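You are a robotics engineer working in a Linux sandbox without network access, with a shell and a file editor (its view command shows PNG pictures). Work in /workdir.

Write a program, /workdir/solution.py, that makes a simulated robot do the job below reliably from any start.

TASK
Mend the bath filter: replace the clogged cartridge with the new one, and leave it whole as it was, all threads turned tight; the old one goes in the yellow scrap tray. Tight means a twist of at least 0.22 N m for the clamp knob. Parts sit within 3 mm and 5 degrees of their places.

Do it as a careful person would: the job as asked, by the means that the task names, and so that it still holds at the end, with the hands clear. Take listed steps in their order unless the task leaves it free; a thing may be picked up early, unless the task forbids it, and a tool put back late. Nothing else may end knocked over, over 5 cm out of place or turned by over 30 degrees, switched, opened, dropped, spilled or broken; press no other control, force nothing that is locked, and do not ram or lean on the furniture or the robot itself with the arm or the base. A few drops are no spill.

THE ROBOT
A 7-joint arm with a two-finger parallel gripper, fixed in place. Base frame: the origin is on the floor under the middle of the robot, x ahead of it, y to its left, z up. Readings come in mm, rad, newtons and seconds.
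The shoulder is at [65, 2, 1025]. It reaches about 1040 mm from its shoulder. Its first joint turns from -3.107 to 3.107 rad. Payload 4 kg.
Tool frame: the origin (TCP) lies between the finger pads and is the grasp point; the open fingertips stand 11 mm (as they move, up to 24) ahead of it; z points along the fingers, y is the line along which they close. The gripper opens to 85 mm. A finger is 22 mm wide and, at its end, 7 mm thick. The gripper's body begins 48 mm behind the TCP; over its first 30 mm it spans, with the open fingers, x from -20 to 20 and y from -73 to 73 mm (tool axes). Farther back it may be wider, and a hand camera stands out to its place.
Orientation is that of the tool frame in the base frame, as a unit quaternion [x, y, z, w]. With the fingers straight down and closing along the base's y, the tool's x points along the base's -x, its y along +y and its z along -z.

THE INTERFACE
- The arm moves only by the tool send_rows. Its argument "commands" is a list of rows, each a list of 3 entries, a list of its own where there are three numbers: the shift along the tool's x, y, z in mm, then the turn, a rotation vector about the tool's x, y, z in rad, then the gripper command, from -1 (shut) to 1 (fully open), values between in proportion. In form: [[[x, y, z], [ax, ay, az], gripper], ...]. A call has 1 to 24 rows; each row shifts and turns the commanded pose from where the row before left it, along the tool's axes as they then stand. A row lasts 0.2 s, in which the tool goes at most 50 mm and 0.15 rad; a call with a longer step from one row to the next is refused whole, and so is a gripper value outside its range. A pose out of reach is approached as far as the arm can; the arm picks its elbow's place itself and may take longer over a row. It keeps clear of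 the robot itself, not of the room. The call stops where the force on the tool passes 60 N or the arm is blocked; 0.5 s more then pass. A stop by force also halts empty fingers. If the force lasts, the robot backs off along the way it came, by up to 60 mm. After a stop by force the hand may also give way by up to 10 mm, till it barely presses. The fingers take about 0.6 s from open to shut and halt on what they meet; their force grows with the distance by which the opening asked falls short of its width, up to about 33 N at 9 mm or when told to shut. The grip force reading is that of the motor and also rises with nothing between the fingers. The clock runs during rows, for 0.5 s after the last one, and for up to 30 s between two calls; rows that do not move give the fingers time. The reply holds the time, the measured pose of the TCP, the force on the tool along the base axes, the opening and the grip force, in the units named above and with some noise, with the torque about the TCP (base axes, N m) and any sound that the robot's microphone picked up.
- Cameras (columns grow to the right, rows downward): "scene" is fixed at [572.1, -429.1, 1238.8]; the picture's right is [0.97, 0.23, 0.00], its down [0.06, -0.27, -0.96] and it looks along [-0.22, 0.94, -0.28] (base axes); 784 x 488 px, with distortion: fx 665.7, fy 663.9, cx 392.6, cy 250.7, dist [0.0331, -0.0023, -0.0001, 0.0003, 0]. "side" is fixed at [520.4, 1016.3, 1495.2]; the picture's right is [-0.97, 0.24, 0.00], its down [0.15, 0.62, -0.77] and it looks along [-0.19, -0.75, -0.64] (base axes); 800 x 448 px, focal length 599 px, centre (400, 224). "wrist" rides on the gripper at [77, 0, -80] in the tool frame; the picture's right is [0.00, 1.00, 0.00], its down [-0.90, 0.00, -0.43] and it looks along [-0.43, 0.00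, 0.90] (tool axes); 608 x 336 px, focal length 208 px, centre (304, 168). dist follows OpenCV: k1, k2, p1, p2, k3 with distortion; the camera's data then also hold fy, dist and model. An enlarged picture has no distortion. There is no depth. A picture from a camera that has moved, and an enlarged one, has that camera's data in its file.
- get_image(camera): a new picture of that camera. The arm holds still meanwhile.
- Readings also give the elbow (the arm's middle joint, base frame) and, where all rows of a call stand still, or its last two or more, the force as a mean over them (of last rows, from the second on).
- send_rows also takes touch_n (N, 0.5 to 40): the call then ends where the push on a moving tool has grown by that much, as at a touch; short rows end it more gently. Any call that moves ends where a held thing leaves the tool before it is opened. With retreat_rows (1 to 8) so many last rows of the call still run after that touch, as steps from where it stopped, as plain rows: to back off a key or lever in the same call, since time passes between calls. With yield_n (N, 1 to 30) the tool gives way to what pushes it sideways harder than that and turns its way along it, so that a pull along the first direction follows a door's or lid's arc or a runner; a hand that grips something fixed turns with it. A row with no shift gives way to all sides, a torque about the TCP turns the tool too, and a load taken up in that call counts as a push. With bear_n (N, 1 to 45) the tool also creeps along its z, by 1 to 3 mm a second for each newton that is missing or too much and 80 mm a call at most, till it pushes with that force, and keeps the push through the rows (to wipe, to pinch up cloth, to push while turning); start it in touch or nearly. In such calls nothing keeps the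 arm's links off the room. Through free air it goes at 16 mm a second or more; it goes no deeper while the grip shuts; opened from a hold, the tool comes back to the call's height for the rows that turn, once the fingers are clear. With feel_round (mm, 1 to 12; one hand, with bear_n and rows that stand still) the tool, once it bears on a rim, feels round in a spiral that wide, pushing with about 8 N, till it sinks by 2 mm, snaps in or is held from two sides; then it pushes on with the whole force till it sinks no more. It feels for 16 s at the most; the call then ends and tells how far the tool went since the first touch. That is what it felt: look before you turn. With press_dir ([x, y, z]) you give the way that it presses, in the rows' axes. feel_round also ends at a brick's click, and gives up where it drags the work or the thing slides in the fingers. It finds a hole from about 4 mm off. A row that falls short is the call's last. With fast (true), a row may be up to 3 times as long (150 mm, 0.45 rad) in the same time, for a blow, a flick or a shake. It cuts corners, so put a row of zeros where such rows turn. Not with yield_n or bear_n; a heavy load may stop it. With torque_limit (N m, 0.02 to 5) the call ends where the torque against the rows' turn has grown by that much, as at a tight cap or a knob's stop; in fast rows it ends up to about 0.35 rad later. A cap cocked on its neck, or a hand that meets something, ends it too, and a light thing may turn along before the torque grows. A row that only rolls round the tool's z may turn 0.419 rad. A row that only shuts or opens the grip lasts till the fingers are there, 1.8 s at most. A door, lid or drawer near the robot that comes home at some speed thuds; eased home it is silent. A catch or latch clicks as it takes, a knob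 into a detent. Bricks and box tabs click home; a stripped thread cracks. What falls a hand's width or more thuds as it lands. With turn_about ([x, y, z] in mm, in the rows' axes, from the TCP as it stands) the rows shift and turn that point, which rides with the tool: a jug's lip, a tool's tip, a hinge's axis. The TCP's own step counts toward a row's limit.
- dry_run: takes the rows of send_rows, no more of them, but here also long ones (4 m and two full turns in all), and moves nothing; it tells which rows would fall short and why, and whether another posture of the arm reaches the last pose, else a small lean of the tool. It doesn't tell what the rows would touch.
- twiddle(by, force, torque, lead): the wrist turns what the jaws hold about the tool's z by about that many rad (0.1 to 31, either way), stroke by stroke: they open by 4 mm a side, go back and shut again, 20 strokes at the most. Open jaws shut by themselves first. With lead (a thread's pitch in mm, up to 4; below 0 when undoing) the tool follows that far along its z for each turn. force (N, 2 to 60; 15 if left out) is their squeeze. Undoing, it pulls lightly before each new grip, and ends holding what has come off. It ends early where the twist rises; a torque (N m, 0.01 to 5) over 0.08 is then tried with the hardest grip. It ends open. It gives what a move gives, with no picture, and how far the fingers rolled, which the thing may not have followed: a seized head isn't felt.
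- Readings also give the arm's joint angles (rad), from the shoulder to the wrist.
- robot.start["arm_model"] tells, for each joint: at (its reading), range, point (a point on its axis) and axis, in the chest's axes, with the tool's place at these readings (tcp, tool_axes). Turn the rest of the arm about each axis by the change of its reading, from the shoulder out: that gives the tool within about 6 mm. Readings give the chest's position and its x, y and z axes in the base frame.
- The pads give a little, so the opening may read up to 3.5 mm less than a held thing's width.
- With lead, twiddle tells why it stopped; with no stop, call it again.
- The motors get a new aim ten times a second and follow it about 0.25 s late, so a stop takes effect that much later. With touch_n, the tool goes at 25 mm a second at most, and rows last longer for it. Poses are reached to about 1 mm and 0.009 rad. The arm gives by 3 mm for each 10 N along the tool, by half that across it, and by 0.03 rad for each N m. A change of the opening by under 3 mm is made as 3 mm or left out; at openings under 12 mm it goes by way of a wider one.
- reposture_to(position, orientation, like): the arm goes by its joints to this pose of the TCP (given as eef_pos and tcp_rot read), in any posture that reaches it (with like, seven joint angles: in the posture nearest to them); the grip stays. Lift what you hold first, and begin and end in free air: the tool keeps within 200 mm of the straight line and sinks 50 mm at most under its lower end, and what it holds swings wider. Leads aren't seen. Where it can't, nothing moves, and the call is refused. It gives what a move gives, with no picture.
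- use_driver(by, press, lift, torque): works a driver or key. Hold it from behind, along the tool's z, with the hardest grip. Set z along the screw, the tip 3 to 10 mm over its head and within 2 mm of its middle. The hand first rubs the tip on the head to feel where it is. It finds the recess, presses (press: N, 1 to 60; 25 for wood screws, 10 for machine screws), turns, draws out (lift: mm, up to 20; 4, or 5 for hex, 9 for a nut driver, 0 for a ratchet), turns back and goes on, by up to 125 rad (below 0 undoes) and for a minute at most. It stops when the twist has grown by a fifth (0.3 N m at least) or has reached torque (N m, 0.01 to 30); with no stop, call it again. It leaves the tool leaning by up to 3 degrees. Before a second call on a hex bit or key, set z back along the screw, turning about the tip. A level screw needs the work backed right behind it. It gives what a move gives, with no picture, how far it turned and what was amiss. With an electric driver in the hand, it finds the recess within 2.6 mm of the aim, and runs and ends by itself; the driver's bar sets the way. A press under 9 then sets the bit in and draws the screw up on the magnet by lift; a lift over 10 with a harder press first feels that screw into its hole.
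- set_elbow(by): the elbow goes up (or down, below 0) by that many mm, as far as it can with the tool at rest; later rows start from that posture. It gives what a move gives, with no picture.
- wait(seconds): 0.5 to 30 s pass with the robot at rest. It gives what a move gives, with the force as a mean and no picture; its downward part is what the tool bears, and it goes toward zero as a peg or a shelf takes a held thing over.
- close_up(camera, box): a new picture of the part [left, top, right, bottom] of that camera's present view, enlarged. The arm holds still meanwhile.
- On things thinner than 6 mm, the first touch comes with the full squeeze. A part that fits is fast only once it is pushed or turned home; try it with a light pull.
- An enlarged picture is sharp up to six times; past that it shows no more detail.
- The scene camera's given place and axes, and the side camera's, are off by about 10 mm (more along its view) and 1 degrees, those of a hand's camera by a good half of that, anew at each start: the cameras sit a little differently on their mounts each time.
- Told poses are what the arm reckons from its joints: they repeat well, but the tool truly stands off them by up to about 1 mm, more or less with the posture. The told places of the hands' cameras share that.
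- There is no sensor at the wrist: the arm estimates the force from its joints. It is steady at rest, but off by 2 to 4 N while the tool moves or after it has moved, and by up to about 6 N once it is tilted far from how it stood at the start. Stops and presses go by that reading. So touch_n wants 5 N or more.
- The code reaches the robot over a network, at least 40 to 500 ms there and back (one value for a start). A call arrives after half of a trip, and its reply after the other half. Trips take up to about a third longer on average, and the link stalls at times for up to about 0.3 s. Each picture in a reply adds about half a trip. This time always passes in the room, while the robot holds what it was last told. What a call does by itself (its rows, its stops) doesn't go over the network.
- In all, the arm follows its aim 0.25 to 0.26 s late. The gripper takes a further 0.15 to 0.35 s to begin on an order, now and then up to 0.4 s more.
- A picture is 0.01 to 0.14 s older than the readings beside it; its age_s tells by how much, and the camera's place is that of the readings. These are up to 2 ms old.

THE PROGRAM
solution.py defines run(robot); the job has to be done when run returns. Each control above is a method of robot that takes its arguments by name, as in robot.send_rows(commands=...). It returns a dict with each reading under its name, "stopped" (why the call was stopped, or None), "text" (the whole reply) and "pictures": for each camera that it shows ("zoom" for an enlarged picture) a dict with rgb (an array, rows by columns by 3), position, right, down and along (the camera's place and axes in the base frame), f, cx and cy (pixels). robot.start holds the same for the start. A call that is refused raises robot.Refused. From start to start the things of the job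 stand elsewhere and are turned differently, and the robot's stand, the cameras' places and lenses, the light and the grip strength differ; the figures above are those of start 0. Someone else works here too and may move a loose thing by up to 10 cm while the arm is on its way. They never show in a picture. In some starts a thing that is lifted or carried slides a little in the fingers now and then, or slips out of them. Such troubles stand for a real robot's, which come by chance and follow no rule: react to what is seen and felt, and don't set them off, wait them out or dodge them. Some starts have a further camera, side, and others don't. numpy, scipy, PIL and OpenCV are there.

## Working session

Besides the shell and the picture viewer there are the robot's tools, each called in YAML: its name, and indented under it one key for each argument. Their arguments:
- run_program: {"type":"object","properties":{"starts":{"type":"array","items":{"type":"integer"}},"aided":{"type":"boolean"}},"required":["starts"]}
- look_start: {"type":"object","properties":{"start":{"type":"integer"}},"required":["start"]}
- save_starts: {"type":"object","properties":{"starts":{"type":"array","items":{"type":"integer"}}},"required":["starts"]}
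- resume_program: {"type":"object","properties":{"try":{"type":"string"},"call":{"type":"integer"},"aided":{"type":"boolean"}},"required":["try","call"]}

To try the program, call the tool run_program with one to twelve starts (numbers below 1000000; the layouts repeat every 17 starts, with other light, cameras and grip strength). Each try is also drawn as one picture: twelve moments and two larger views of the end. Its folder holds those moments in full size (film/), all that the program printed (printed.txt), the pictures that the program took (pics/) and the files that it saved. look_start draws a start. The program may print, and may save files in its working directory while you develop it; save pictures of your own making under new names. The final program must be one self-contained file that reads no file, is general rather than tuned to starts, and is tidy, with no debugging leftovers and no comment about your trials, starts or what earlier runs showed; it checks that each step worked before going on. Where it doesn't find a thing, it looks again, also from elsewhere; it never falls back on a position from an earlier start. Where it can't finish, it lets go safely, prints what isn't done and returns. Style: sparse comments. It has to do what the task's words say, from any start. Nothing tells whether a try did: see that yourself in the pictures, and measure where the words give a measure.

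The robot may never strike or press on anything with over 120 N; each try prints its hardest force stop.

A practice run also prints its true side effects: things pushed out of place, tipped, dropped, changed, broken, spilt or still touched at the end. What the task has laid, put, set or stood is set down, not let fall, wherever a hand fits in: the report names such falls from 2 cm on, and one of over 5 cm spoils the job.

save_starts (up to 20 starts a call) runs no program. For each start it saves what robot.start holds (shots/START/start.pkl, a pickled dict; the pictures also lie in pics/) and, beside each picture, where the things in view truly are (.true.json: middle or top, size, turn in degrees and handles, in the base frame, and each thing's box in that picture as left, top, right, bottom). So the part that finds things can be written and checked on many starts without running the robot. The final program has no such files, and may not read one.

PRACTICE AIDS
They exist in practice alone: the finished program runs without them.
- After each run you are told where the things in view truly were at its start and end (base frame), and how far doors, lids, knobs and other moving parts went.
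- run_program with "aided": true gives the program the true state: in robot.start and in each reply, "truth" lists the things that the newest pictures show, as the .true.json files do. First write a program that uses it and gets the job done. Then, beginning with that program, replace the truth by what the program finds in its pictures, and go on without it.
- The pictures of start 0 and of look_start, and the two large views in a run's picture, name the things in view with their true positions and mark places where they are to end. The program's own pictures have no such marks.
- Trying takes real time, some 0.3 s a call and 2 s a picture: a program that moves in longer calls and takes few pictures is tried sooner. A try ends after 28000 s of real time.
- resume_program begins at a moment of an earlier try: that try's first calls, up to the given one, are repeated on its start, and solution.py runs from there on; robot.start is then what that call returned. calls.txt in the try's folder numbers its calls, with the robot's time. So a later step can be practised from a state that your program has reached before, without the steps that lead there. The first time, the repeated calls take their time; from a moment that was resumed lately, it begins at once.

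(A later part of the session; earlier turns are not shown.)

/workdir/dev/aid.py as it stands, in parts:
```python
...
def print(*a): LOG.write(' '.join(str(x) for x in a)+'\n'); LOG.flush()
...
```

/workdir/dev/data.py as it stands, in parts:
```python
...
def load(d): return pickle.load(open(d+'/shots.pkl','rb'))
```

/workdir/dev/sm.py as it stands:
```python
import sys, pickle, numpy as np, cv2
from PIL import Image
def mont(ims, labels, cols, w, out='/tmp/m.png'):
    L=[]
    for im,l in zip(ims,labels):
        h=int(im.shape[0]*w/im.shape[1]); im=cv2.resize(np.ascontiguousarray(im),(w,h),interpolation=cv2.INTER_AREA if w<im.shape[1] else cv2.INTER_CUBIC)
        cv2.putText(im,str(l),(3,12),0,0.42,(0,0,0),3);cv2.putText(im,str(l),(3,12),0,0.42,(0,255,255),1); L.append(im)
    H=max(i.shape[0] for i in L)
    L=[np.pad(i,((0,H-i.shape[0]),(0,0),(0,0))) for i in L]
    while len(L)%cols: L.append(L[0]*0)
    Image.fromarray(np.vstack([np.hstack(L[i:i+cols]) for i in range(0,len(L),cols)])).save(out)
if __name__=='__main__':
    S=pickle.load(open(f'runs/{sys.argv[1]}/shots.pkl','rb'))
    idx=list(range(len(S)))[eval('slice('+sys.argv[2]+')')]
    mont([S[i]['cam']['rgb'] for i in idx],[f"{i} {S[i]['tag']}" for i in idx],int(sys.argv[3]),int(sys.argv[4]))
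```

```bash
cd /workdir; cat dev/parts.py dev/knobfit.py dev/calall.py dev/ortho.py dev/fk.py; cat solution.py | head -80; ls runs | tail -30
```

```text
import sys, numpy as np, pickle
sys.path[:0]=['dev','src']
from knobfit import *
from sm import mont
np.set_printoptions(suppress=True,linewidth=170)
M=pickle.load(open('dev/mounts.pkl','rb'))
PARTS={p.name:p for p in (KNOB,BOWL,OLD,NEW)}
def items(d):
    cur='clamp knob'
    for i,s in enumerate(load(d)):
        tag=s['tag']
        for n in PARTS:
            if tag.endswith(n): cur=n
        if tag.split()[0] in ('survey','parked','high','tray','lost','tw','end'): continue
        t=[t for t in s['truth'] if t['name']==cur]
        if not t or t[0]['tilt']>10: continue
        P=PARTS[cur]; p=tpose(t[0],P.height).nudged([0,0,0,0,0,0.5236])
        yield i,tag,P,p,t[0]['tilt'],mk(s,M[d])
def draw(v,part,pose):
    im=v.rgb.astype(np.uint8).copy()
    im=cv2.resize(im,None,fx=2,fy=2,interpolation=cv2.INTER_CUBIC)
    pts,n=expected_edges(part,pose,v)
    for x,y in v.project(pose.at(pts))*2+0.5: cv2.circle(im,(int(round(x)),int(round(y))),2,(0,255,0),-1)
    return im
if __name__=='__main__':
    ims=[];L=[]
    for i,tag,P,p,tilt,v in items('runs/'+sys.argv[1]):
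        f,q,_=refine(P,p,[v],(10,0.1))
        print(i,tag,P.name,np.round(f.p-p.p,1),round(np.degrees(f.tilt),1),tilt,round(q,2))
        if i in eval(sys.argv[2]): ims.append(draw(v,P,f)); L.append(tag)
    mont(ims,L,2,950)
import sys, numpy as np
sys.path[:0]=['dev','src']
from data import *
import a_vision as V
from a_vision import *
def tpose(t,h):
    return Pose(np.array(t['centre'])+[0,0,h/2], turn([0,0,np.radians(t['yaw'])]))
def T(s,n): return [t for t in s['truth'] if t['name']==n][0]
def mk(s,m=np.zeros(6)): return View(s['cam'],m,Pose(s['p'],s['R']),s['opening'])
if __name__=='__main__':
  for d in RUNS[:8]:
    S=load(d); cal=[s for s in S if s['tag'] in('cal','atknob')]
    p0=tpose(T(cal[0],'clamp knob'),26)
    vs=[mk(s) for s in cal]
    best=max((refine(KNOB,p0.nudged([0,0,0,0,0,a]),vs,(20,0.01),(8,8,5,3,1.5,0.8,0.6),True) for a in (0,0.52)),key=lambda r:r[1])
    p,q,m=best
    print(d,np.round(p.p-p0.p,2),round(np.degrees(np.arctan2(p.R[1,0],p.R[0,0])),1),round(q,2),np.round(m[:3],2),np.round(np.degrees(m[3:]),2))
import sys, numpy as np, pickle
sys.path[:0]=['dev','src']
from knobfit import *
np.set_printoptions(suppress=True,linewidth=150)
M={}
for d in RUNS:
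    S=load(d); cal=[s for s in S if s['tag'] in('cal','atknob')]
    p0=tpose(T(cal[0],'clamp knob'),26).nudged([0,0,0,0,0,0.5236])
    vs=[mk(s) for s in cal]
    p,q,m=refine(KNOB,p0,vs,(20,0.003),(10,8,5,3,1.5,1,1),True)
    M[d]=m
    print(d,np.round(p.p-p0.p,2),round(q,2),np.round(m[:3],2),np.round(np.degrees(m[3:]),2))
print(np.mean(list(M.values()),0),np.std(list(M.values()),0))
pickle.dump(M,open('dev/mounts.pkl','wb'))
import pickle, json, numpy as np, cv2
from PIL import Image
def project(c, P):
    d = np.asarray(P, float) - c['position']
    z = d @ c['along']
    return np.stack([c['cx'] + c['f'] * (d @ c['right']) / z, c['cy'] + c['f'] * (d @ c['down']) / z], -1)
u = np.array([1,-1,0])/2**.5; v = np.array([1,1,0])/2**.5
out=[]
for i in range(16):
    s=pickle.load(open(f'shots/{i}/start.pkl','rb'))
    T={t['name']:t for t in json.load(open(f'shots/{i}/pics/000_side.true.json'))['things']}
    k=np.array(T['clamp knob']['centre']); k[2]=760
    U,V=np.meshgrid(np.arange(-600,540,2.5),np.arange(360,-340,-2.5))
    P=k+U[...,None]*u+V[...,None]*v
    c=s['pictures']['side']; q=project(c,P).astype(np.float32)
    im=cv2.remap(c['rgb'],q[...,0],q[...,1],cv2.INTER_LINEAR)
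    r=np.hypot(P[...,0]-65,P[...,1]-2)
    for rr in (650,720): im[abs(r-rr)<1.5]=(255,0,255)
    cv2.putText(im,str(i),(3,14),0,0.5,(0,255,255),1)
    out.append(im)
    print(i,[(n[:6],np.round([(np.array(t.get('centre',t.get('top')))-k)@a for a in (u,v)])) for n,t in T.items() if n[:3] in('new','yel')])
Image.fromarray(np.vstack([np.hstack(out[i:i+4]) for i in range(0,16,4)])).save('/tmp/m.png')
import pickle, numpy as np
from scipy.spatial.transform import Rotation as Rot
def fk(m, q):
    R=np.eye(3); t=np.zeros(3)
    for a,p,d in zip(m['axis'],m['point'],np.array(q)-m['at']):
        Q=Rot.from_rotvec(np.array(a)/np.linalg.norm(a)*d).as_matrix()
        t=t+R@(p-Q@p); R=R@Q
    return R@m['tcp']+t+[0,0,1024.8], R@np.array(m['tool_axes']).T
if __name__=='__main__':
  for i in (7,0,1,14):
    s=pickle.load(open(f'shots/{i}/start.pkl','rb')); m=s['arm_model']
    q0=np.array(m['at']); q1=np.array([0.57,0.36,0,1.2,0,1.22,0])
    p0=fk(m,q0)[0]; p1=fk(m,q1)[0]
    print(i)
    for u in np.linspace(0,1,6):
        p,R=fk(m,q0+(q1-q0)*u); print('  ',np.round(p), np.round(p-(p0+(p1-p0)*u)), np.round(R[:,2],2))
import numpy as np, pickle
from scipy.spatial.transform import Rotation as Rot
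Z=[0,0,0]
def run(robot):
    print({k:v for k,v in robot.start.items() if k not in('pictures','text','truth')})
    print(robot.dry_run(commands=[[[0,0,-50],Z,1],[[-300,0,0],[0,0,1.0],1],[[300,0,0],[0,0,0],1]]))
    print(robot.dry_run(commands=[[[0,0,-50],Z,1]]))
    print(robot.dry_run(commands=[[[0,0,-50],[0,0,3.0],1],[Z,[0,0,2.0],1]]))
    out=[]
    for i in range(3):
        l=robot.send_rows(commands=[[[0,0,-40 if i==0 else 0],Z,[1,0,-1][i]]]+[[Z,[0,0,-0.3],[1,0,-1][i]]]*3)
        c=robot.get_image(camera='scene')['pictures']['scene']
        d=np.array(l['eef_pos'])+[0,0,60]-c['position']; x=c['cx']+c['f']*(d@c['right'])/(d@c['along']); y=c['cy']+c['f']*(d@c['down'])/(d@c['along'])
        out.append((l,robot.close_up(camera='scene',box=[int(x-130),int(y-81),int(x+130),int(y+81)])['pictures']['zoom']))
    pickle.dump(out,open('o.pkl','wb'))
010_start11
010_start13
010_start2
010_start3
010_start4
010_start5
010_start6
010_start7
010_start8
010_start9
011_start15
011_start7
012_start1001
012_start12
012_start14
012_start15
012_start16
012_start2002
012_start3003
012_start4004
012_start5005
012_start6006
012_start7
012_start7007
013_start0
014_start0
015_start0
016_start0
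017_start0
018_start0
```

View /workdir/start0/pics/000_scene.png

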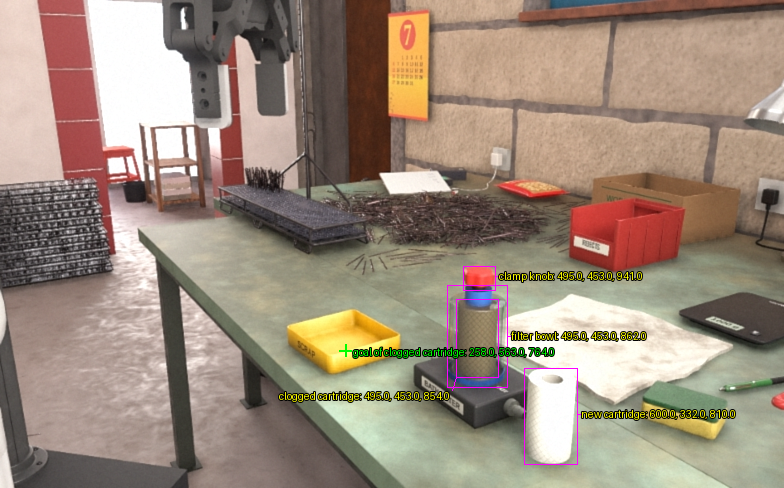

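View /workdir/start0/pics/000_side.png

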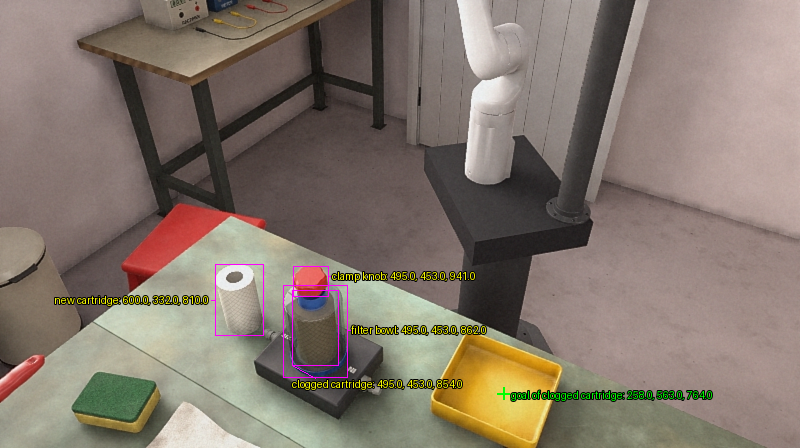

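```bash
cd /workdir; python - <<'E'
import sys
sys.path[:0]=['dev','src']
from parts import *
ims=[];L=[]
for d in RUNS:
    S=load(d); ims.append(S[0]['cam']['rgb']); L.append(d)
mont(ims[:18],L,3,608)
print([s['tag'] for s in load(RUNS[0])])
print(load(RUNS[0])[0]['truth'])
E
```

```text
['survey', 'cal', 'cal', 'cal', 'cal', 'cal', 'atknob', 'knob0', 'knob1', 'over', 'low', 'parked knob', 'high filter bowl', 'pre filter bowl', 'at filter bowl', 'got filter bowl', 'up filter bowl', 'over', 'low', 'parked bowl', 'high clogged cartridge', 'pre clogged cartridge', 'at clogged cartridge', 'got clogged cartridge', 'up clogged cartridge', 'tray', 'over', 'low', 'parked old', 'high new cartridge', 'pre new cartridge', 'pre new cartridge', 'pre new cartridge', 'at new cartridge', 'got new cartridge', 'up new cartridge', 'over stud', 'on stud', 'seated', 'fitted', 'high filter bowl', 'pre filter bowl', 'at filter bowl', 'got filter bowl', 'up filter bowl', 'over stud', 'on stud', 'seated', 'fitted', 'high clamp knob', 'pre clamp knob', 'at clamp knob', 'got clamp knob', 'up clamp knob', 'over stud', 'on stud', 'seated', 'started', 'tw', 'tw', 'tw', 'end']
[{'name': 'new cartridge', 'centre': [600.0, 332.0, 810.0], 'size': [56.0, 56.0, 100.0], 'yaw': 74.0, 'tilt': 0, 'foot_top_z': [760.0, 860.0]}, {'name': 'filter bowl', 'centre': [495.0, 453.0, 862.0], 'size': [80.0, 80.0, 132.0], 'yaw': -45.0, 'tilt': 0, 'foot_top_z': [796.0, 928.0]}, {'name': 'clamp knob', 'centre': [495.0, 453.0, 941.0], 'size': [42.0, 42.0, 26.0], 'yaw': -45.0, 'tilt': 0, 'foot_top_z': [928.0, 954.0]}, {'name': 'clogged cartridge', 'centre': [495.0, 453.0, 854.0], 'size': [56.0, 56.0, 100.0], 'yaw': -45.0, 'tilt': 0, 'foot_top_z': [804.0, 904.0]}, {'name': 'yellow scrap tray', 'top': [258.0, 563.0, 764.0],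 'size': [144.0, 134.0], 'yaw': -41.0}, {'name': 'filter base', 'centre': [495.0, 453.0, 850.0], 'size': [210.0, 120.0, 180.0], 'yaw': -45.0, 'tilt': 0, 'foot_top_z': [760.0, 940.0]}, {'name': 'yellow scrap tray', 'centre': [258.0, 563.0, 777.0], 'size': [150.0, 140.0, 35.0], 'yaw': -41.0, 'tilt': 0, 'foot_top_z': [760.0, 795.0]}]
```

View /tmp/m.png

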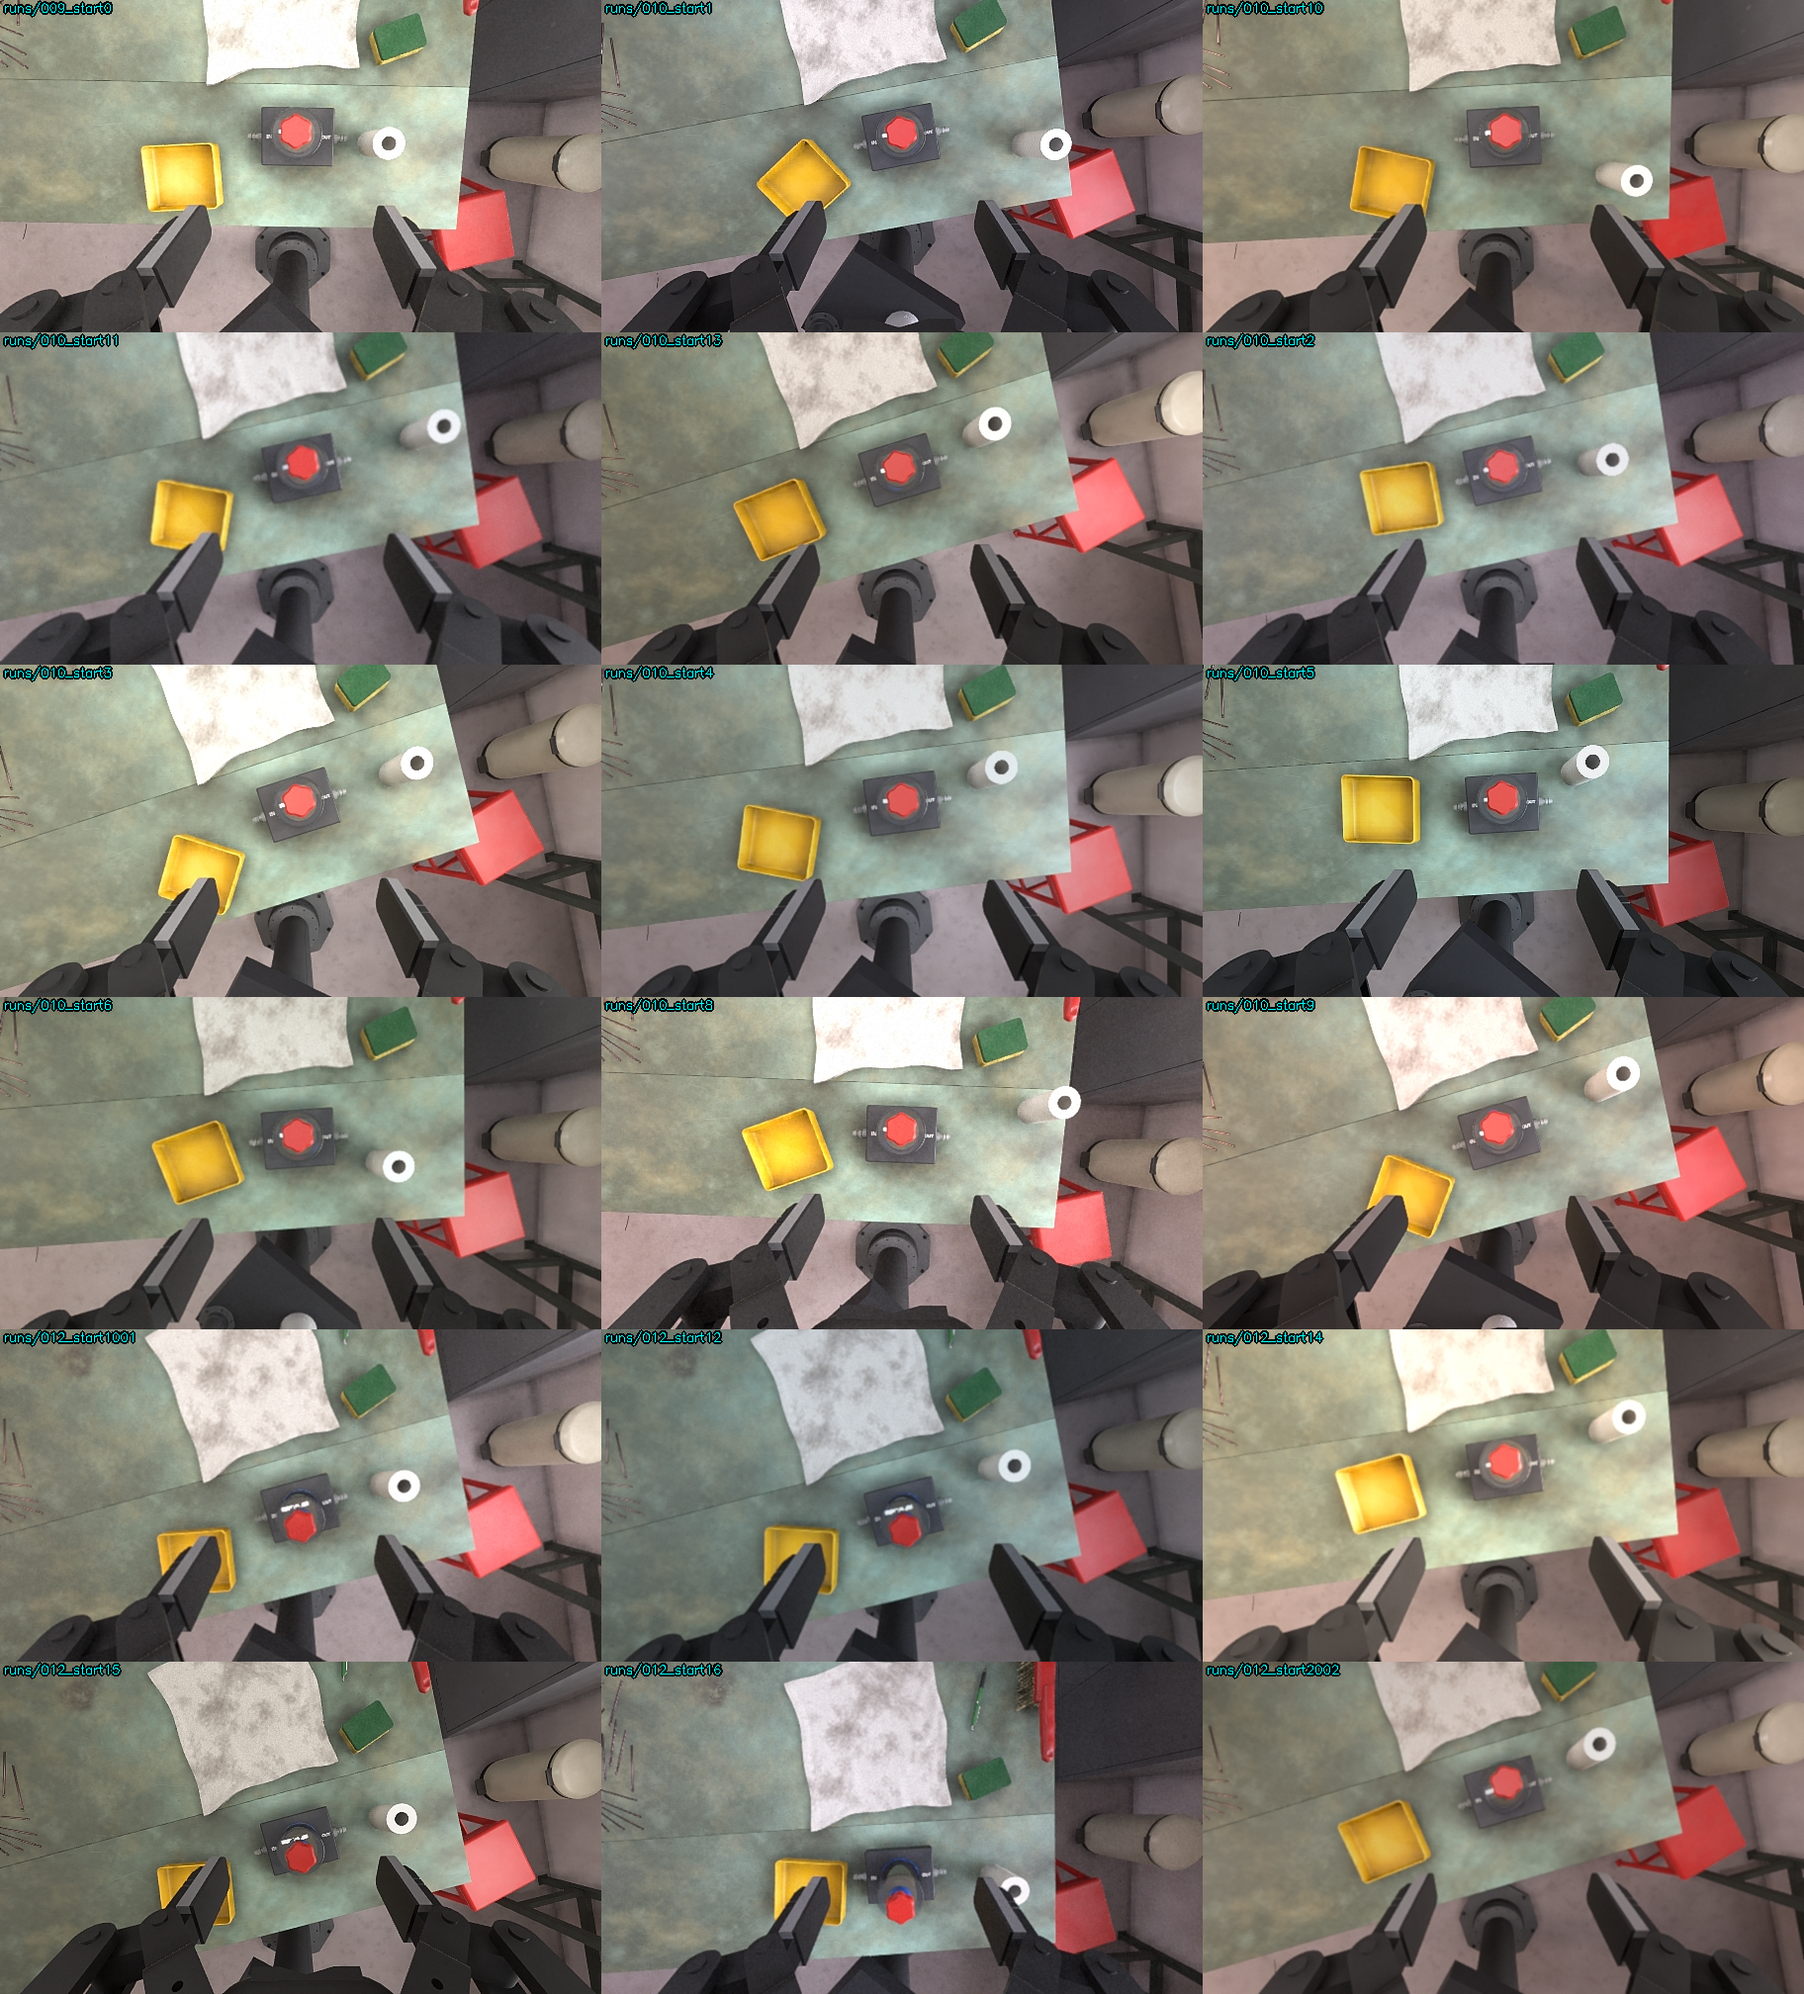

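```bash
cd /workdir; grep -l lost runs/01[012]*/log.txt; for d in 012_start2002 010_start7 011_start7 011_start15 012_start7; do echo == $d; tail -n 9 runs/$d/log.txt | cut -c1-260; done
```

```text
runs/012_start2002/log.txt
runs/012_start3003/log.txt
== 012_start2002
go [783.5 200.5 856.4] t 207.2 p [784.9, 202.0, 856.0] F [-0.1, 1.1, -1.3] T [-0.08, -0.08, -0.07] open 85.2 0.1 j [0.13, 1.02, -0.36, 0.94, 0.4, 0.88, -0.2] {}
go [783.6 200.5 856.4] t 208.0 p [785.0, 201.8, 855.9] F [0.3, 1.2, -1.1] T [-0.08, -0.09, -0.09] open 85.2 0.0 j [0.13, 1.02, -0.36, 0.94, 0.4, 0.88, -0.21] {}
grip t 209.8 p [785.2, 202.0, 856.3] F [0.4, 0.9, -0.4] T [-0.05, -0.05, -0.02] open 54.8 32.6 j [0.13, 1.01, -0.36, 0.94, 0.4, 0.88, -0.21] {}
  HELD got new cartridge [785.0, 202.0, 810.0] 0 177.0 [ -0.2   0.  -46.3]
go [785. 202. 881.] t 211.1 p [785.1, 202.2, 880.9] F [-0.1, 0.7, -0.6] T [0.15, -0.03, -0.1] open 54.8 32.0 j [0.13, 0.99, -0.37, 0.91, 0.39, 0.93, -0.2] {}
go [ 785.  202. 1055.] t 212.5 p [785.2, 202.4, 967.6] F [-1.2, -0.5, 0.2] T [0.14, -0.17, 0.24] open 0.0 0.1 j [0.15, 0.94, -0.38, 0.73, 0.35, 1.16, -0.14] {'stopped': 'stopped in row 4: the held thing left the tool; the commanded pose is now the measured one
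  HELD up new cartridge [781.0, 247.0, 788.0] 90 -165.0 [  -4.2   44.6 -179.6]
{'name': 'new cartridge', 'centre': [781.0, 247.0, 788.0], 'size': [56.0, 56.0, 100.0], 'yaw': -165.0, 'tilt': 90, 'foot_top_z': [759.0, 817.0]}
lost
== 010_start7
== 011_start7
== 011_start15
== 012_start7
go [600.1 346.1 976.6] t 274.7 p [600.8, 346.3, 975.2] F [0.1, 0.3, 1.6] T [0.19, 0.09, -0.29] open 42.1 40.6 j [0.34, 1.0, -0.88, 0.67, 0.7, 1.65, 1.73] {}
  HELD on stud [601.0, 346.0, 960.0] 0 -2.0 [  0.2  -0.3 -15.2]
go [601. 347. 955.] t 276.5 p [600.7, 346.7, 963.6] F [-0.7, -1.8, 3.0] T [0.51, 0.04, -0.15] open 42.1 41.1 j [0.32, 1.02, -0.9, 0.7, 0.73, 1.63, 1.71] {'stopped': "stopped in row 1: the force on the tool changed by as much as was asked; the commanded pose no
  HELD seated [601.0, 347.0, 948.0] 0 -2.0 [  0.3   0.3 -15.6]
start t 283.2 p [600.8, 346.7, 962.8] F [-1.3, 1.0, 1.0] T [0.05, -0.07, -0.12] open 42.1 41.0 j [0.52, 0.9, -0.13, 0.73, 0.1, 1.52, -2.04] {}
  HELD started [601.0, 347.0, 948.0] 0 129.0 [  0.2   0.3 -14.8]
grip t 285.0 p [600.8, 346.7, 962.9] F [-2.7, 1.1, -1.0] T [-0.12, -0.3, -0.15] open 57.6 0.1 j [0.52, 0.9, -0.13, 0.73, 0.1, 1.52, -2.04] {}
go [ 600.8  346.7 1032.8] t 286.8 p [601.5, 346.0, 1029.8] F [-0.4, 0.5, 0.1] T [-0.1, 0.15, -0.2] open 85.3 0.1 j [0.54, 0.92, -0.12, 0.48, 0.09, 1.75, -2.03] {}
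{'name': 'clamp knob', 'centre': [601.0, 347.0, 948.0], 'size': [42.0, 42.0, 26.0], 'yaw': 129.0, 'tilt': 0, 'foot_top_z': [935.0, 961.0]}tail: cannot open 'runs/010_start7/log.txt' for reading: No such file or directory
tail: cannot open 'runs/011_start7/log.txt' for reading: No such file or directory
tail: cannot open 'runs/011_start15/log.txt' for reading: No such file or directory
```

```bash
cd /workdir; for d in runs/010_* runs/012_*; do echo == $d; grep HELD $d/log.txt | awk '{$1="";print}' | sed -E 's/\[[^]]*\] ([0-9]+) [-0-9.]+ /t\1 /' | tr '\n' ';' | sed -E 's/ +/ /g; s/(clogged|new) cartridge/C/g; s/filter bowl/B/g; s/clamp knob/K/g' | cut -c1-900; echo; done | head -60
```

```text
== runs/010_start1

== runs/010_start10

== runs/010_start11

== runs/010_start13

== runs/010_start2

== runs/010_start3

== runs/010_start4

== runs/010_start5

== runs/010_start6

== runs/010_start7

== runs/010_start8

== runs/010_start9

== runs/012_start1001
 knob0 t0 [ 0. -0.1 -17.2]; knob1 t0 [ 0. 0.9 -16.6]; over t0 [ -1.9 -0.3 -17.5]; low t0 [ -0.3 0.3 -17.1]; got B t0 [ 0.1 0. -75.9]; up B t0 [ 0.1 0.2 -76.6]; over t0 [ 0.3 -0.1 -76.1]; low t0 [ -0.3 0. -76.6]; got C t0 [ -0.5 0.1 -46.4]; up C t0 [ -0.2 0. -46.1]; over t0 [ 0. 0.2 -46.4]; low t0 [ -0.4 0. -49.5]; got C t0 [ -0.3 0.9 -46.7]; up C t0 [ 0.3 0.1 -45.7]; over stud t0 [ -1. 1.1 -46.9]; on stud t0 [ -0.5 -0.1 -46.3]; seated t0 [ -0.1 0.3 -46.4]; got B t0 [ -0.5 0.7 -75.7]; up B t0 [ 0. 0.5 -75.5]; over stud t0 [ -0.3 0.7 -76.4]; on stud t0 [ -0.4 -0.2 -76.3]; seated t0 [ -0.2 -0.1 -75.8]; got K t1 [ -0.7 0.4 -14.9]; up K t1 [ -0.4 0.4 -14.4]; over stud t1 [ -0.1 0.4 -14.6]; on stud t1 [ -0.1 0.9 -14.2]; seated t0 [ -0.5 0.5 -14.6]; started t0 [ -0.4 -0.1 -13.7];

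== runs/012_start12
 knob0 t0 [ 0.5 0.3 -17.8]; knob1 t0 [ 0.7 0.6 -16.8]; over t0 [ -0.2 1.2 -16.9]; low t0 [ -0.3 1.3 -16.7]; got B t0 [ -0.5 -0.6 -75.3]; up B t0 [ -1. -0.2 -75.6]; over t0 [ -0.9 -0.4 -75.8]; low t0 [ -0.6 -0.1 -75.5]; got C t0 [ 0.1 0. -46.5]; up C t0 [ -0.5 -0.3 -46.1]; over t0 [ -0.3 0.1 -46.9]; low t0 [ 0.3 -0.7 -45.9]; got C t0 [ 0.7 0. -46.3]; up C t0 [ -0.3 0.5 -47.1]; over stud t0 [ -0.1 -0.2 -46.8]; on stud t0 [ 0.5 1.1 -46.8]; seated t0 [ 0.2 0. -46.6]; got B t0 [ -0.2 0.5 -76.4]; up B t0 [ -0.1 -0.5 -76.5]; over stud t0 [ -0.2 0.2 -75.2]; on stud t0 [ 0.6 0.1 -76.1]; seated t0 [ -0.2 -0.1 -76.3]; got K t1 [ -0.5 0. -14.8]; up K t1 [ -1. -1. -14.9]; over stud t1 [ 0.9 0.1 -15.2]; on stud t1 [ 0.8 0. -15.2]; seated t0 [ 0.9 -0.1 -15.6]; started t0 [ 0.1 1.2 -14.6];

== runs/012_start14
 knob0 t0 [ -0.2 -0.1 -17.4]; knob1 t0 [ -0.5 0.1 -17.3]; over t0 [ 0.1 -0.4 -17. ]; low t0 [ 0.1 -0.9 -16.4]; got B t0 [ -0.2 0.2 -76.6]; up B t0 [ -0.5 -0.1 -76.5]; over t0 [ -0.1 0.1 -76.4]; low t0 [ -0.2 0. -76.4]; got C t0 [ -0.2 -0.9 -46.1]; up C t0 [ -0.6 0.4 -45.8]; over t0 [ -0.9 -0.7 -45.6]; low t0 [ -0.4 -0.8 -46.3]; got C t0 [ 0.1 0. -46.7]; up C t0 [ 0.2 0. -46.1]; over stud t0 [ 0.9 0.7 -46.9]; on stud t0 [ 0.5 0.4 -46.6]; seated t0 [ -0.2 0.1 -46.9]; got B t0 [ 0.1 0.1 -76.2]; up B t0 [ 0. -0.2 -76.4]; over stud t0 [ 0.2 -0.9 -75.8]; on stud t0 [ -0.1 0.5 -76.3]; seated t0 [ -0.2 0.2 -76.1]; got K t1 [ -0.6 -0.8 -15.3]; up K t1 [ 0.1 -0.7 -15.4]; over stud t1 [ -0.2 -0.6 -14.6]; on stud t1 [ -0.1 -0.4 -15. ]; seated t0 [ 0.6 0.1 -15.3]; started t0 [ -0.1 0.8 -14.5];

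== runs/012_start15
 knob0 t0 [ -0.3 0.9 -16.9]; knob1 t0 [ 1.6 0.9 -16.5]; over t1 [ 0.2 1.3 -16. ]; low t1 [ 0.2 0.1 -17.4]; got B t0 [ -0.2 -0.8 -75.9]; up B t0 [ -0.5 0.2 -76.2]; over t0 [ 0. 0.1 -75.8]; low t0 [ 0.4 -0.3 -75.6]; got C t0 [ -0.3 -0.2 -47.1]; up C t0 [ -0.4 0. -46.7]; over t3 [ 0.4 0.5 -51.5]; low t3 [ 0.4 1.1 -51.8]; got C t0 [ -0.2 -0.6 -46.4]; up C t0 [ 0.1 -0.3 -46.6]; over stud t0 [ 0.1 -0.3 -46.4]; on stud t0 [ 0.2 0.3 -45.6]; seated t0 [ -0.2 0. -46.4]; got B t0 [ -0.2 -0.2 -76.7]; up B t0 [ -0.8 0.4 -76.2]; over stud t0 [ -1.1 -0.4 -77.1]; on stud t0 [ -0.8 -0.3 -76. ]; seated t0 [ -0.3 -0.4 -76.6]; got K t1 [ -0.6 -0.5 -15.9]; up K t1 [ -0.4 -0.7 -16.9]; over stud t1 [ 1.6 -0.3 -16.5]; on stud t1 [ 1.7 -0.8 -17. ]; seated t1 [ 1.7 -1. -16.6]; started t0 [ -0.1 2. -16.1];

== runs/012_start16
 knob0 t0 [ -0.1 0.7 -16.9]; knob1 t0 [ 0.1 0.1 -16.4]; over t0 [ -0.6 -0.1 -16.3]; low t0 [ 0.8 -0.7 -15.9]; got B t0 [ -0.1 0. -76.6]; up B t0 [ 0. 0.1 -77.1]; over t0 [ 0.1 -0.8 -76.1]; low t0 [ -0.3 -0.3 -77.1]; got C t0 [ 0.1 0.6 -46.3]; up C t0 [ 0. 1. -46.1]; over t0 [ -0.4 0.2 -46.8]; low t0 [ -0.4 0.9 -45.7]; got C t0 [ -0.7 0.2 -45.6]; up C t0 [ -0.5 0.1 -45.1]; over stud t0 [ -0.8 -0.1 -45.1]; on stud t0 [ -0.5 -0.1 -45.2]; seated t0 [ -0.9 -0.4 -45.5]; got B t0 [ -0.4 -0.2 -75.2]; up B t0 [ -0.5 -0.1 -73.4]; over stud t0 [ -0.1 0.4 -75.2]; on stud t0 [ 0.7 0. -75.3]; seated t0 [ 0.6 0. -75. ]; got K t1 [ -0.4 1.1 -15.4]; up K t1 [ -0.7 1. -15. ]; over stud t1 [ -1.3 1.3 -14.2]; on stud t1 [ -0.5 0.8 -15.2]; seated t0 [ -0.7 0.3 -15.7]; started t0 [ 0.1 -0.7 -14.6];

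== runs/012_start2002
 knob0 t0 [ 0.1 -0.4 -16.9]; knob1 t0 [ -0.3 0.5 -17. ]; over t0 [ -0.1 0. -17.1]; low t0 [ -0.3 -0.7 -16.6]; got B t0 [ -0.5 -0.4 -76.6]; up B t0 [ -0.6 -0.3 -76.4]; over t0 [ -0.8 0.5 -77. ]; low t0 [ -0.8 0.4 -87.7]; got C t0 [ -0.6 0.1 -45.8]; up C t0 [ -0.3 0.2 -46.2]; over t0 [ 0.1 0.4 -46.3]; low t0 [ -0.3 -0.5 -45.5]; got C t0 [ -0.2 0. -46.3]; up C t90 [ -4.2 44.6 -179.6];

== runs/012_start3003
 knob0 t0 [ 0.2 0.9 -17.2]; knob1 t0 [ 0.7 0.3 -17.2]; over t0 [ -0.3 0.2 -16.9]; low t0 [ 0.3 -0.3 -17.3]; got B t0 [ -0.4 -0.1 -76.3]; up B t0 [ 0. -0.4 -106.2];

== runs/012_start4004
 knob0 t0 [ -0.3 -0.2 -17.7]; knob1 t0 [ -0.3 -0.5 -17.5]; over t0 [ -0.5 -0.1 -17.1]; low t0 [ -0.1 -0.2 -16.3]; got B t0 [ 0.1 -0.1 -76.4]; up B t0 [ -0.5 0.3 -75.3]; over t0 [ 0. 0.6 -76.6]; low t0 [ -0.7 -0.2 -75.6]; got C t0 [ -0.9 -0.4 -46. ]; up C t0 [ 0.2 -0.9 -46. ]; over t0 [ -0.3 -0.8 -49.6]; low t0 [ -0.4 -0.7 -49.5]; got C t0 [ -0.6 -0.3 -46. ]; up C t0 [ 0.3 -0.7 -45.8]; over stud t3 [ 0.5 -0.4 -51.1]; on stud t3 [ -0.2 0. -51. ]; seated t2 [ -0.3 -0.3 -51.2]; got B t0 [ -0.8 -0.3 -75.3]; up B t0 [ -1. 0. -75.8]; over stud t0 [ 1.1 -0.8 -74.7]; on stud t0 [ -0.3 -0.4 -75.2]; seated t0 [ -0.6 -0.6 -75.5]; got K t1 [ 0.3 0.3 -14.8]; up K t1 [ 0.9 0. -15.7]; over stud t1 [ -1.1 -0.3 -14.5]; on stud t0 [ -0.9 0.2 -14.9]; seated t0 [ -0.6 0.5 -15.2]; started t0 [ 0. -0.4 -14.3];

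== runs/012_start5005
 knob0 t0 [ -0.6 0.9 -17.1]; knob1 t0 [ -0.2 0.9 -16.6]; over t0 [ -0.4 0.3 -16.8]; low t0 [ -1. -0.4 -18.4]; got B t0 [ -1. -0.3 -76.4]; up B t0 [ -1. 0.6 -76.1]; over t0 [ -1. 0. -76.6]; low t0 [ -0.7 -0.3 -75.8]; got C t0 [ -1.3 0. -45.8]; up C t0 [ -1.6 -0.1 -44.8]; over t0 [ -0.9 -0.8 -46. ]; low t1 [ -0.6 -1. -45.4]; got C t0 [ 0. 0.2 -46.2]; up C t0 [ -0.2 0.8 -45.9]; over stud t0 [ -0.7 0.8 -46.1]; on stud t1 [ -1.1 1.2 -45.9]; seated t0 [ -0.5 0.2 -46.6]; got B t0 [ 0. 1.4 -75.4]; up B t0 [ 0.1 1.7 -76. ]; over stud t0 [ 0.7 0.4 -76.1]; on stud t0 [ 0.4 1.3 -75.9]; seated t0 [ 0. 1.2 -76. ]; got K t1 [ -0.2 1.2 -14.9]; up K t1 [ 0.3 1.6 -14.8]; over stud t1 [ -1.5 0.5 -14.3]; on stud t0 [ -2. 0.7 -14.8]; seated t0 [ -2. 0.9 -14.7]; started t0 [ -0.4 -1. -14.8];

== runs/012_start6006
 knob0 t0 [ 1.1 -1.4 -15.7]; knob1 t0 [ -1.3 -0.3 -15.1]; over t0 [ -1.4 -0.4 -15.4]; low t0 [ -1.2 -0.7 -15.5]; got B t0 [ 0.1 -0.1 -76.2]; up B t0 [ 0.1 0.4 -76.4]; over t0 [ -0.6 -0.3 -76.1]; low t0 [ -0.3 0.7 -76.6]; got C t0 [ -0.2 -0.1 -46.1]; up C t0 [ 0.2 0.2 -46.3]; over t0 [ -0.1 0.4 -46.7]; low t0 [ -0.7 -0.6 -47.5]; got C t0 [ 0.1 0.5 -45.4]; up C t0 [ 0.7 0.3 -45.1]; over stud t0 [ 0.1 0.2 -45.2]; on stud t0 [ -0.5 0.8 -45.7]; seated t0 [ -0.3 0.5 -45.5]; got B t0 [ 0.3 0.3 -76.3]; up B t0 [ 0.5 -0.5 -76.8]; over stud t0 [ 0.5 0.5 -76.2]; on stud t0 [ 0.5 0.7 -75.7]; seated t0 [ 0.4 0.9 -76.4]; got K t1 [ 0.6 0.9 -14.8]; up K t1 [ 0.9 0.3 -14.6]; over stud t0 [ 0.5 0.7 -12.2]; on stud t1 [ 0.1 0.3 -11.9]; seated t1 [ 0.2 1. -11.9]; started t0 [ 0.7 -0.8 -12.3];

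== runs/012_start7
 knob0 t0 [ -0.1 0. -17.1]; knob1 t0 [ 0. 0.1 -16.2]; over t1 [ 0. -0.3 -17. ]; low t1 [ 0.2 -0.1 -16.9]; got B t0 [ -0.3 0.2 -74.9]; up B t0 [ 0.1 -0.2 -74.8]; over t0 [ -0.6 0.7 -75. ]; low t0 [ 0.6 -0.2 -75.1]; got C t0 [ -0.4 -0.2 -46.3]; up C t0 [ -0.1 -0.9 -46.3]; over t0 [ -1.7 -0.1 -46.1]; low t0 [ 0. -0.9 -47.1]; got C t0 [ -0.2 0.2 -46.8]; up C t0 [ 0.7 0. -46.4]; over stud t0 [ -0.1 0.4 -46.5]; on stud t0 [ 0. 0.5 -46.1]; seated t0 [ 0.7 -0.2 -46.7]; got B t0 [ -0.1 -0.1 -76.4]; up B t0 [ -0.6 0.2 -76.2]; over stud t0 [ -0.5 -0.3 -76.6]; on stud t0 [ -0.9 -1.3 -76.1]; seated t0 [ -0.6 -0.4 -76.4]; got K t0 [ -0.1 -0.1 -15.2]; up K t0 [ 0.2 -0.2 -15. ]; over stud t0 [ 0. 0. -15.2]; on stud t0 [ 0.2 -0.3 -15.2]; seated t0 [ 0.3 0.3 -15.6]; started t0 [ 0.2 0.3 -14.8];

== runs/012_start7007
 knob0 t0 [ -0.1 0.8 -16.1]; knob1 t0 [ -0.1 0.2 -17. ]; over t1 [ 0.6 1. -16. ]; low t0 [ -0.8 -0.4 -18.5]; got B t0 [ 0.4 0.3 -76.3]; up B t0 [ 0.4 0.2 -76. ]; over t0 [ 1.3 -0.7 -76.9]; low t0 [ 0.4 0.7 -75.5]; got C t0 [ -0.1 0.6 -45.6]; up C t0 [ -0.2 0.2 -45.4]; over t0 [ -0.4 0. -46.1]; low t0 [ 0. -0.7 -45.9]; got C t0 [ 0. 0.2 -46.1]; up C t0 [ 0.8 0.3 -46.1]; over stud t0 [ 0. 0.1 -46.5]; on stud t0 [ 0.4 -0.2 -46.5]; seated t0 [ -0.3 0.1 -46.1]; got B t0 [ -0.3 -0.5 -76.1]; up B t0 [ 0.1 -0.1 -76.1]; over stud t0 [ -0.6 0.3 -74.9]; on stud t1 [ -0.4 -0.7 -75.7]; seated t0 [ -0.3 -0.4 -76.4]; got K t0 [ 0.1 0.6 -15.7]; up K t0 [ 0.1 1. -15.2]; over stud t0 [ -0.7 0.4 -15.1]; on stud t0 [ -1. 0. -15.9]; seated t0 [ -0.7 0.5 -16.1]; started t0 [ -0.1 -0.6 -15.1];
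grep: runs/010_start1/log.txt: No such file or directory
grep: runs/010_start10/log.txt: No such file or directory
grep: runs/010_start11/log.txt: No such file or directory
grep: runs/010_start13/log.txt: No such file or directory
grep: runs/010_start2/log.txt: No such file or directory
grep: runs/010_start3/log.txt: No such file or directory
grep: runs/010_start4/log.txt: No such file or directory
grep: runs/010_start5/log.txt: No such file or directory
grep: runs/010_start6/log.txt: No such file or directory
grep: runs/010_start7/log.txt: No such file or directory
grep: runs/010_start8/log.txt: No such file or directory
grep: runs/010_start9/log.txt: No such file or directory
```

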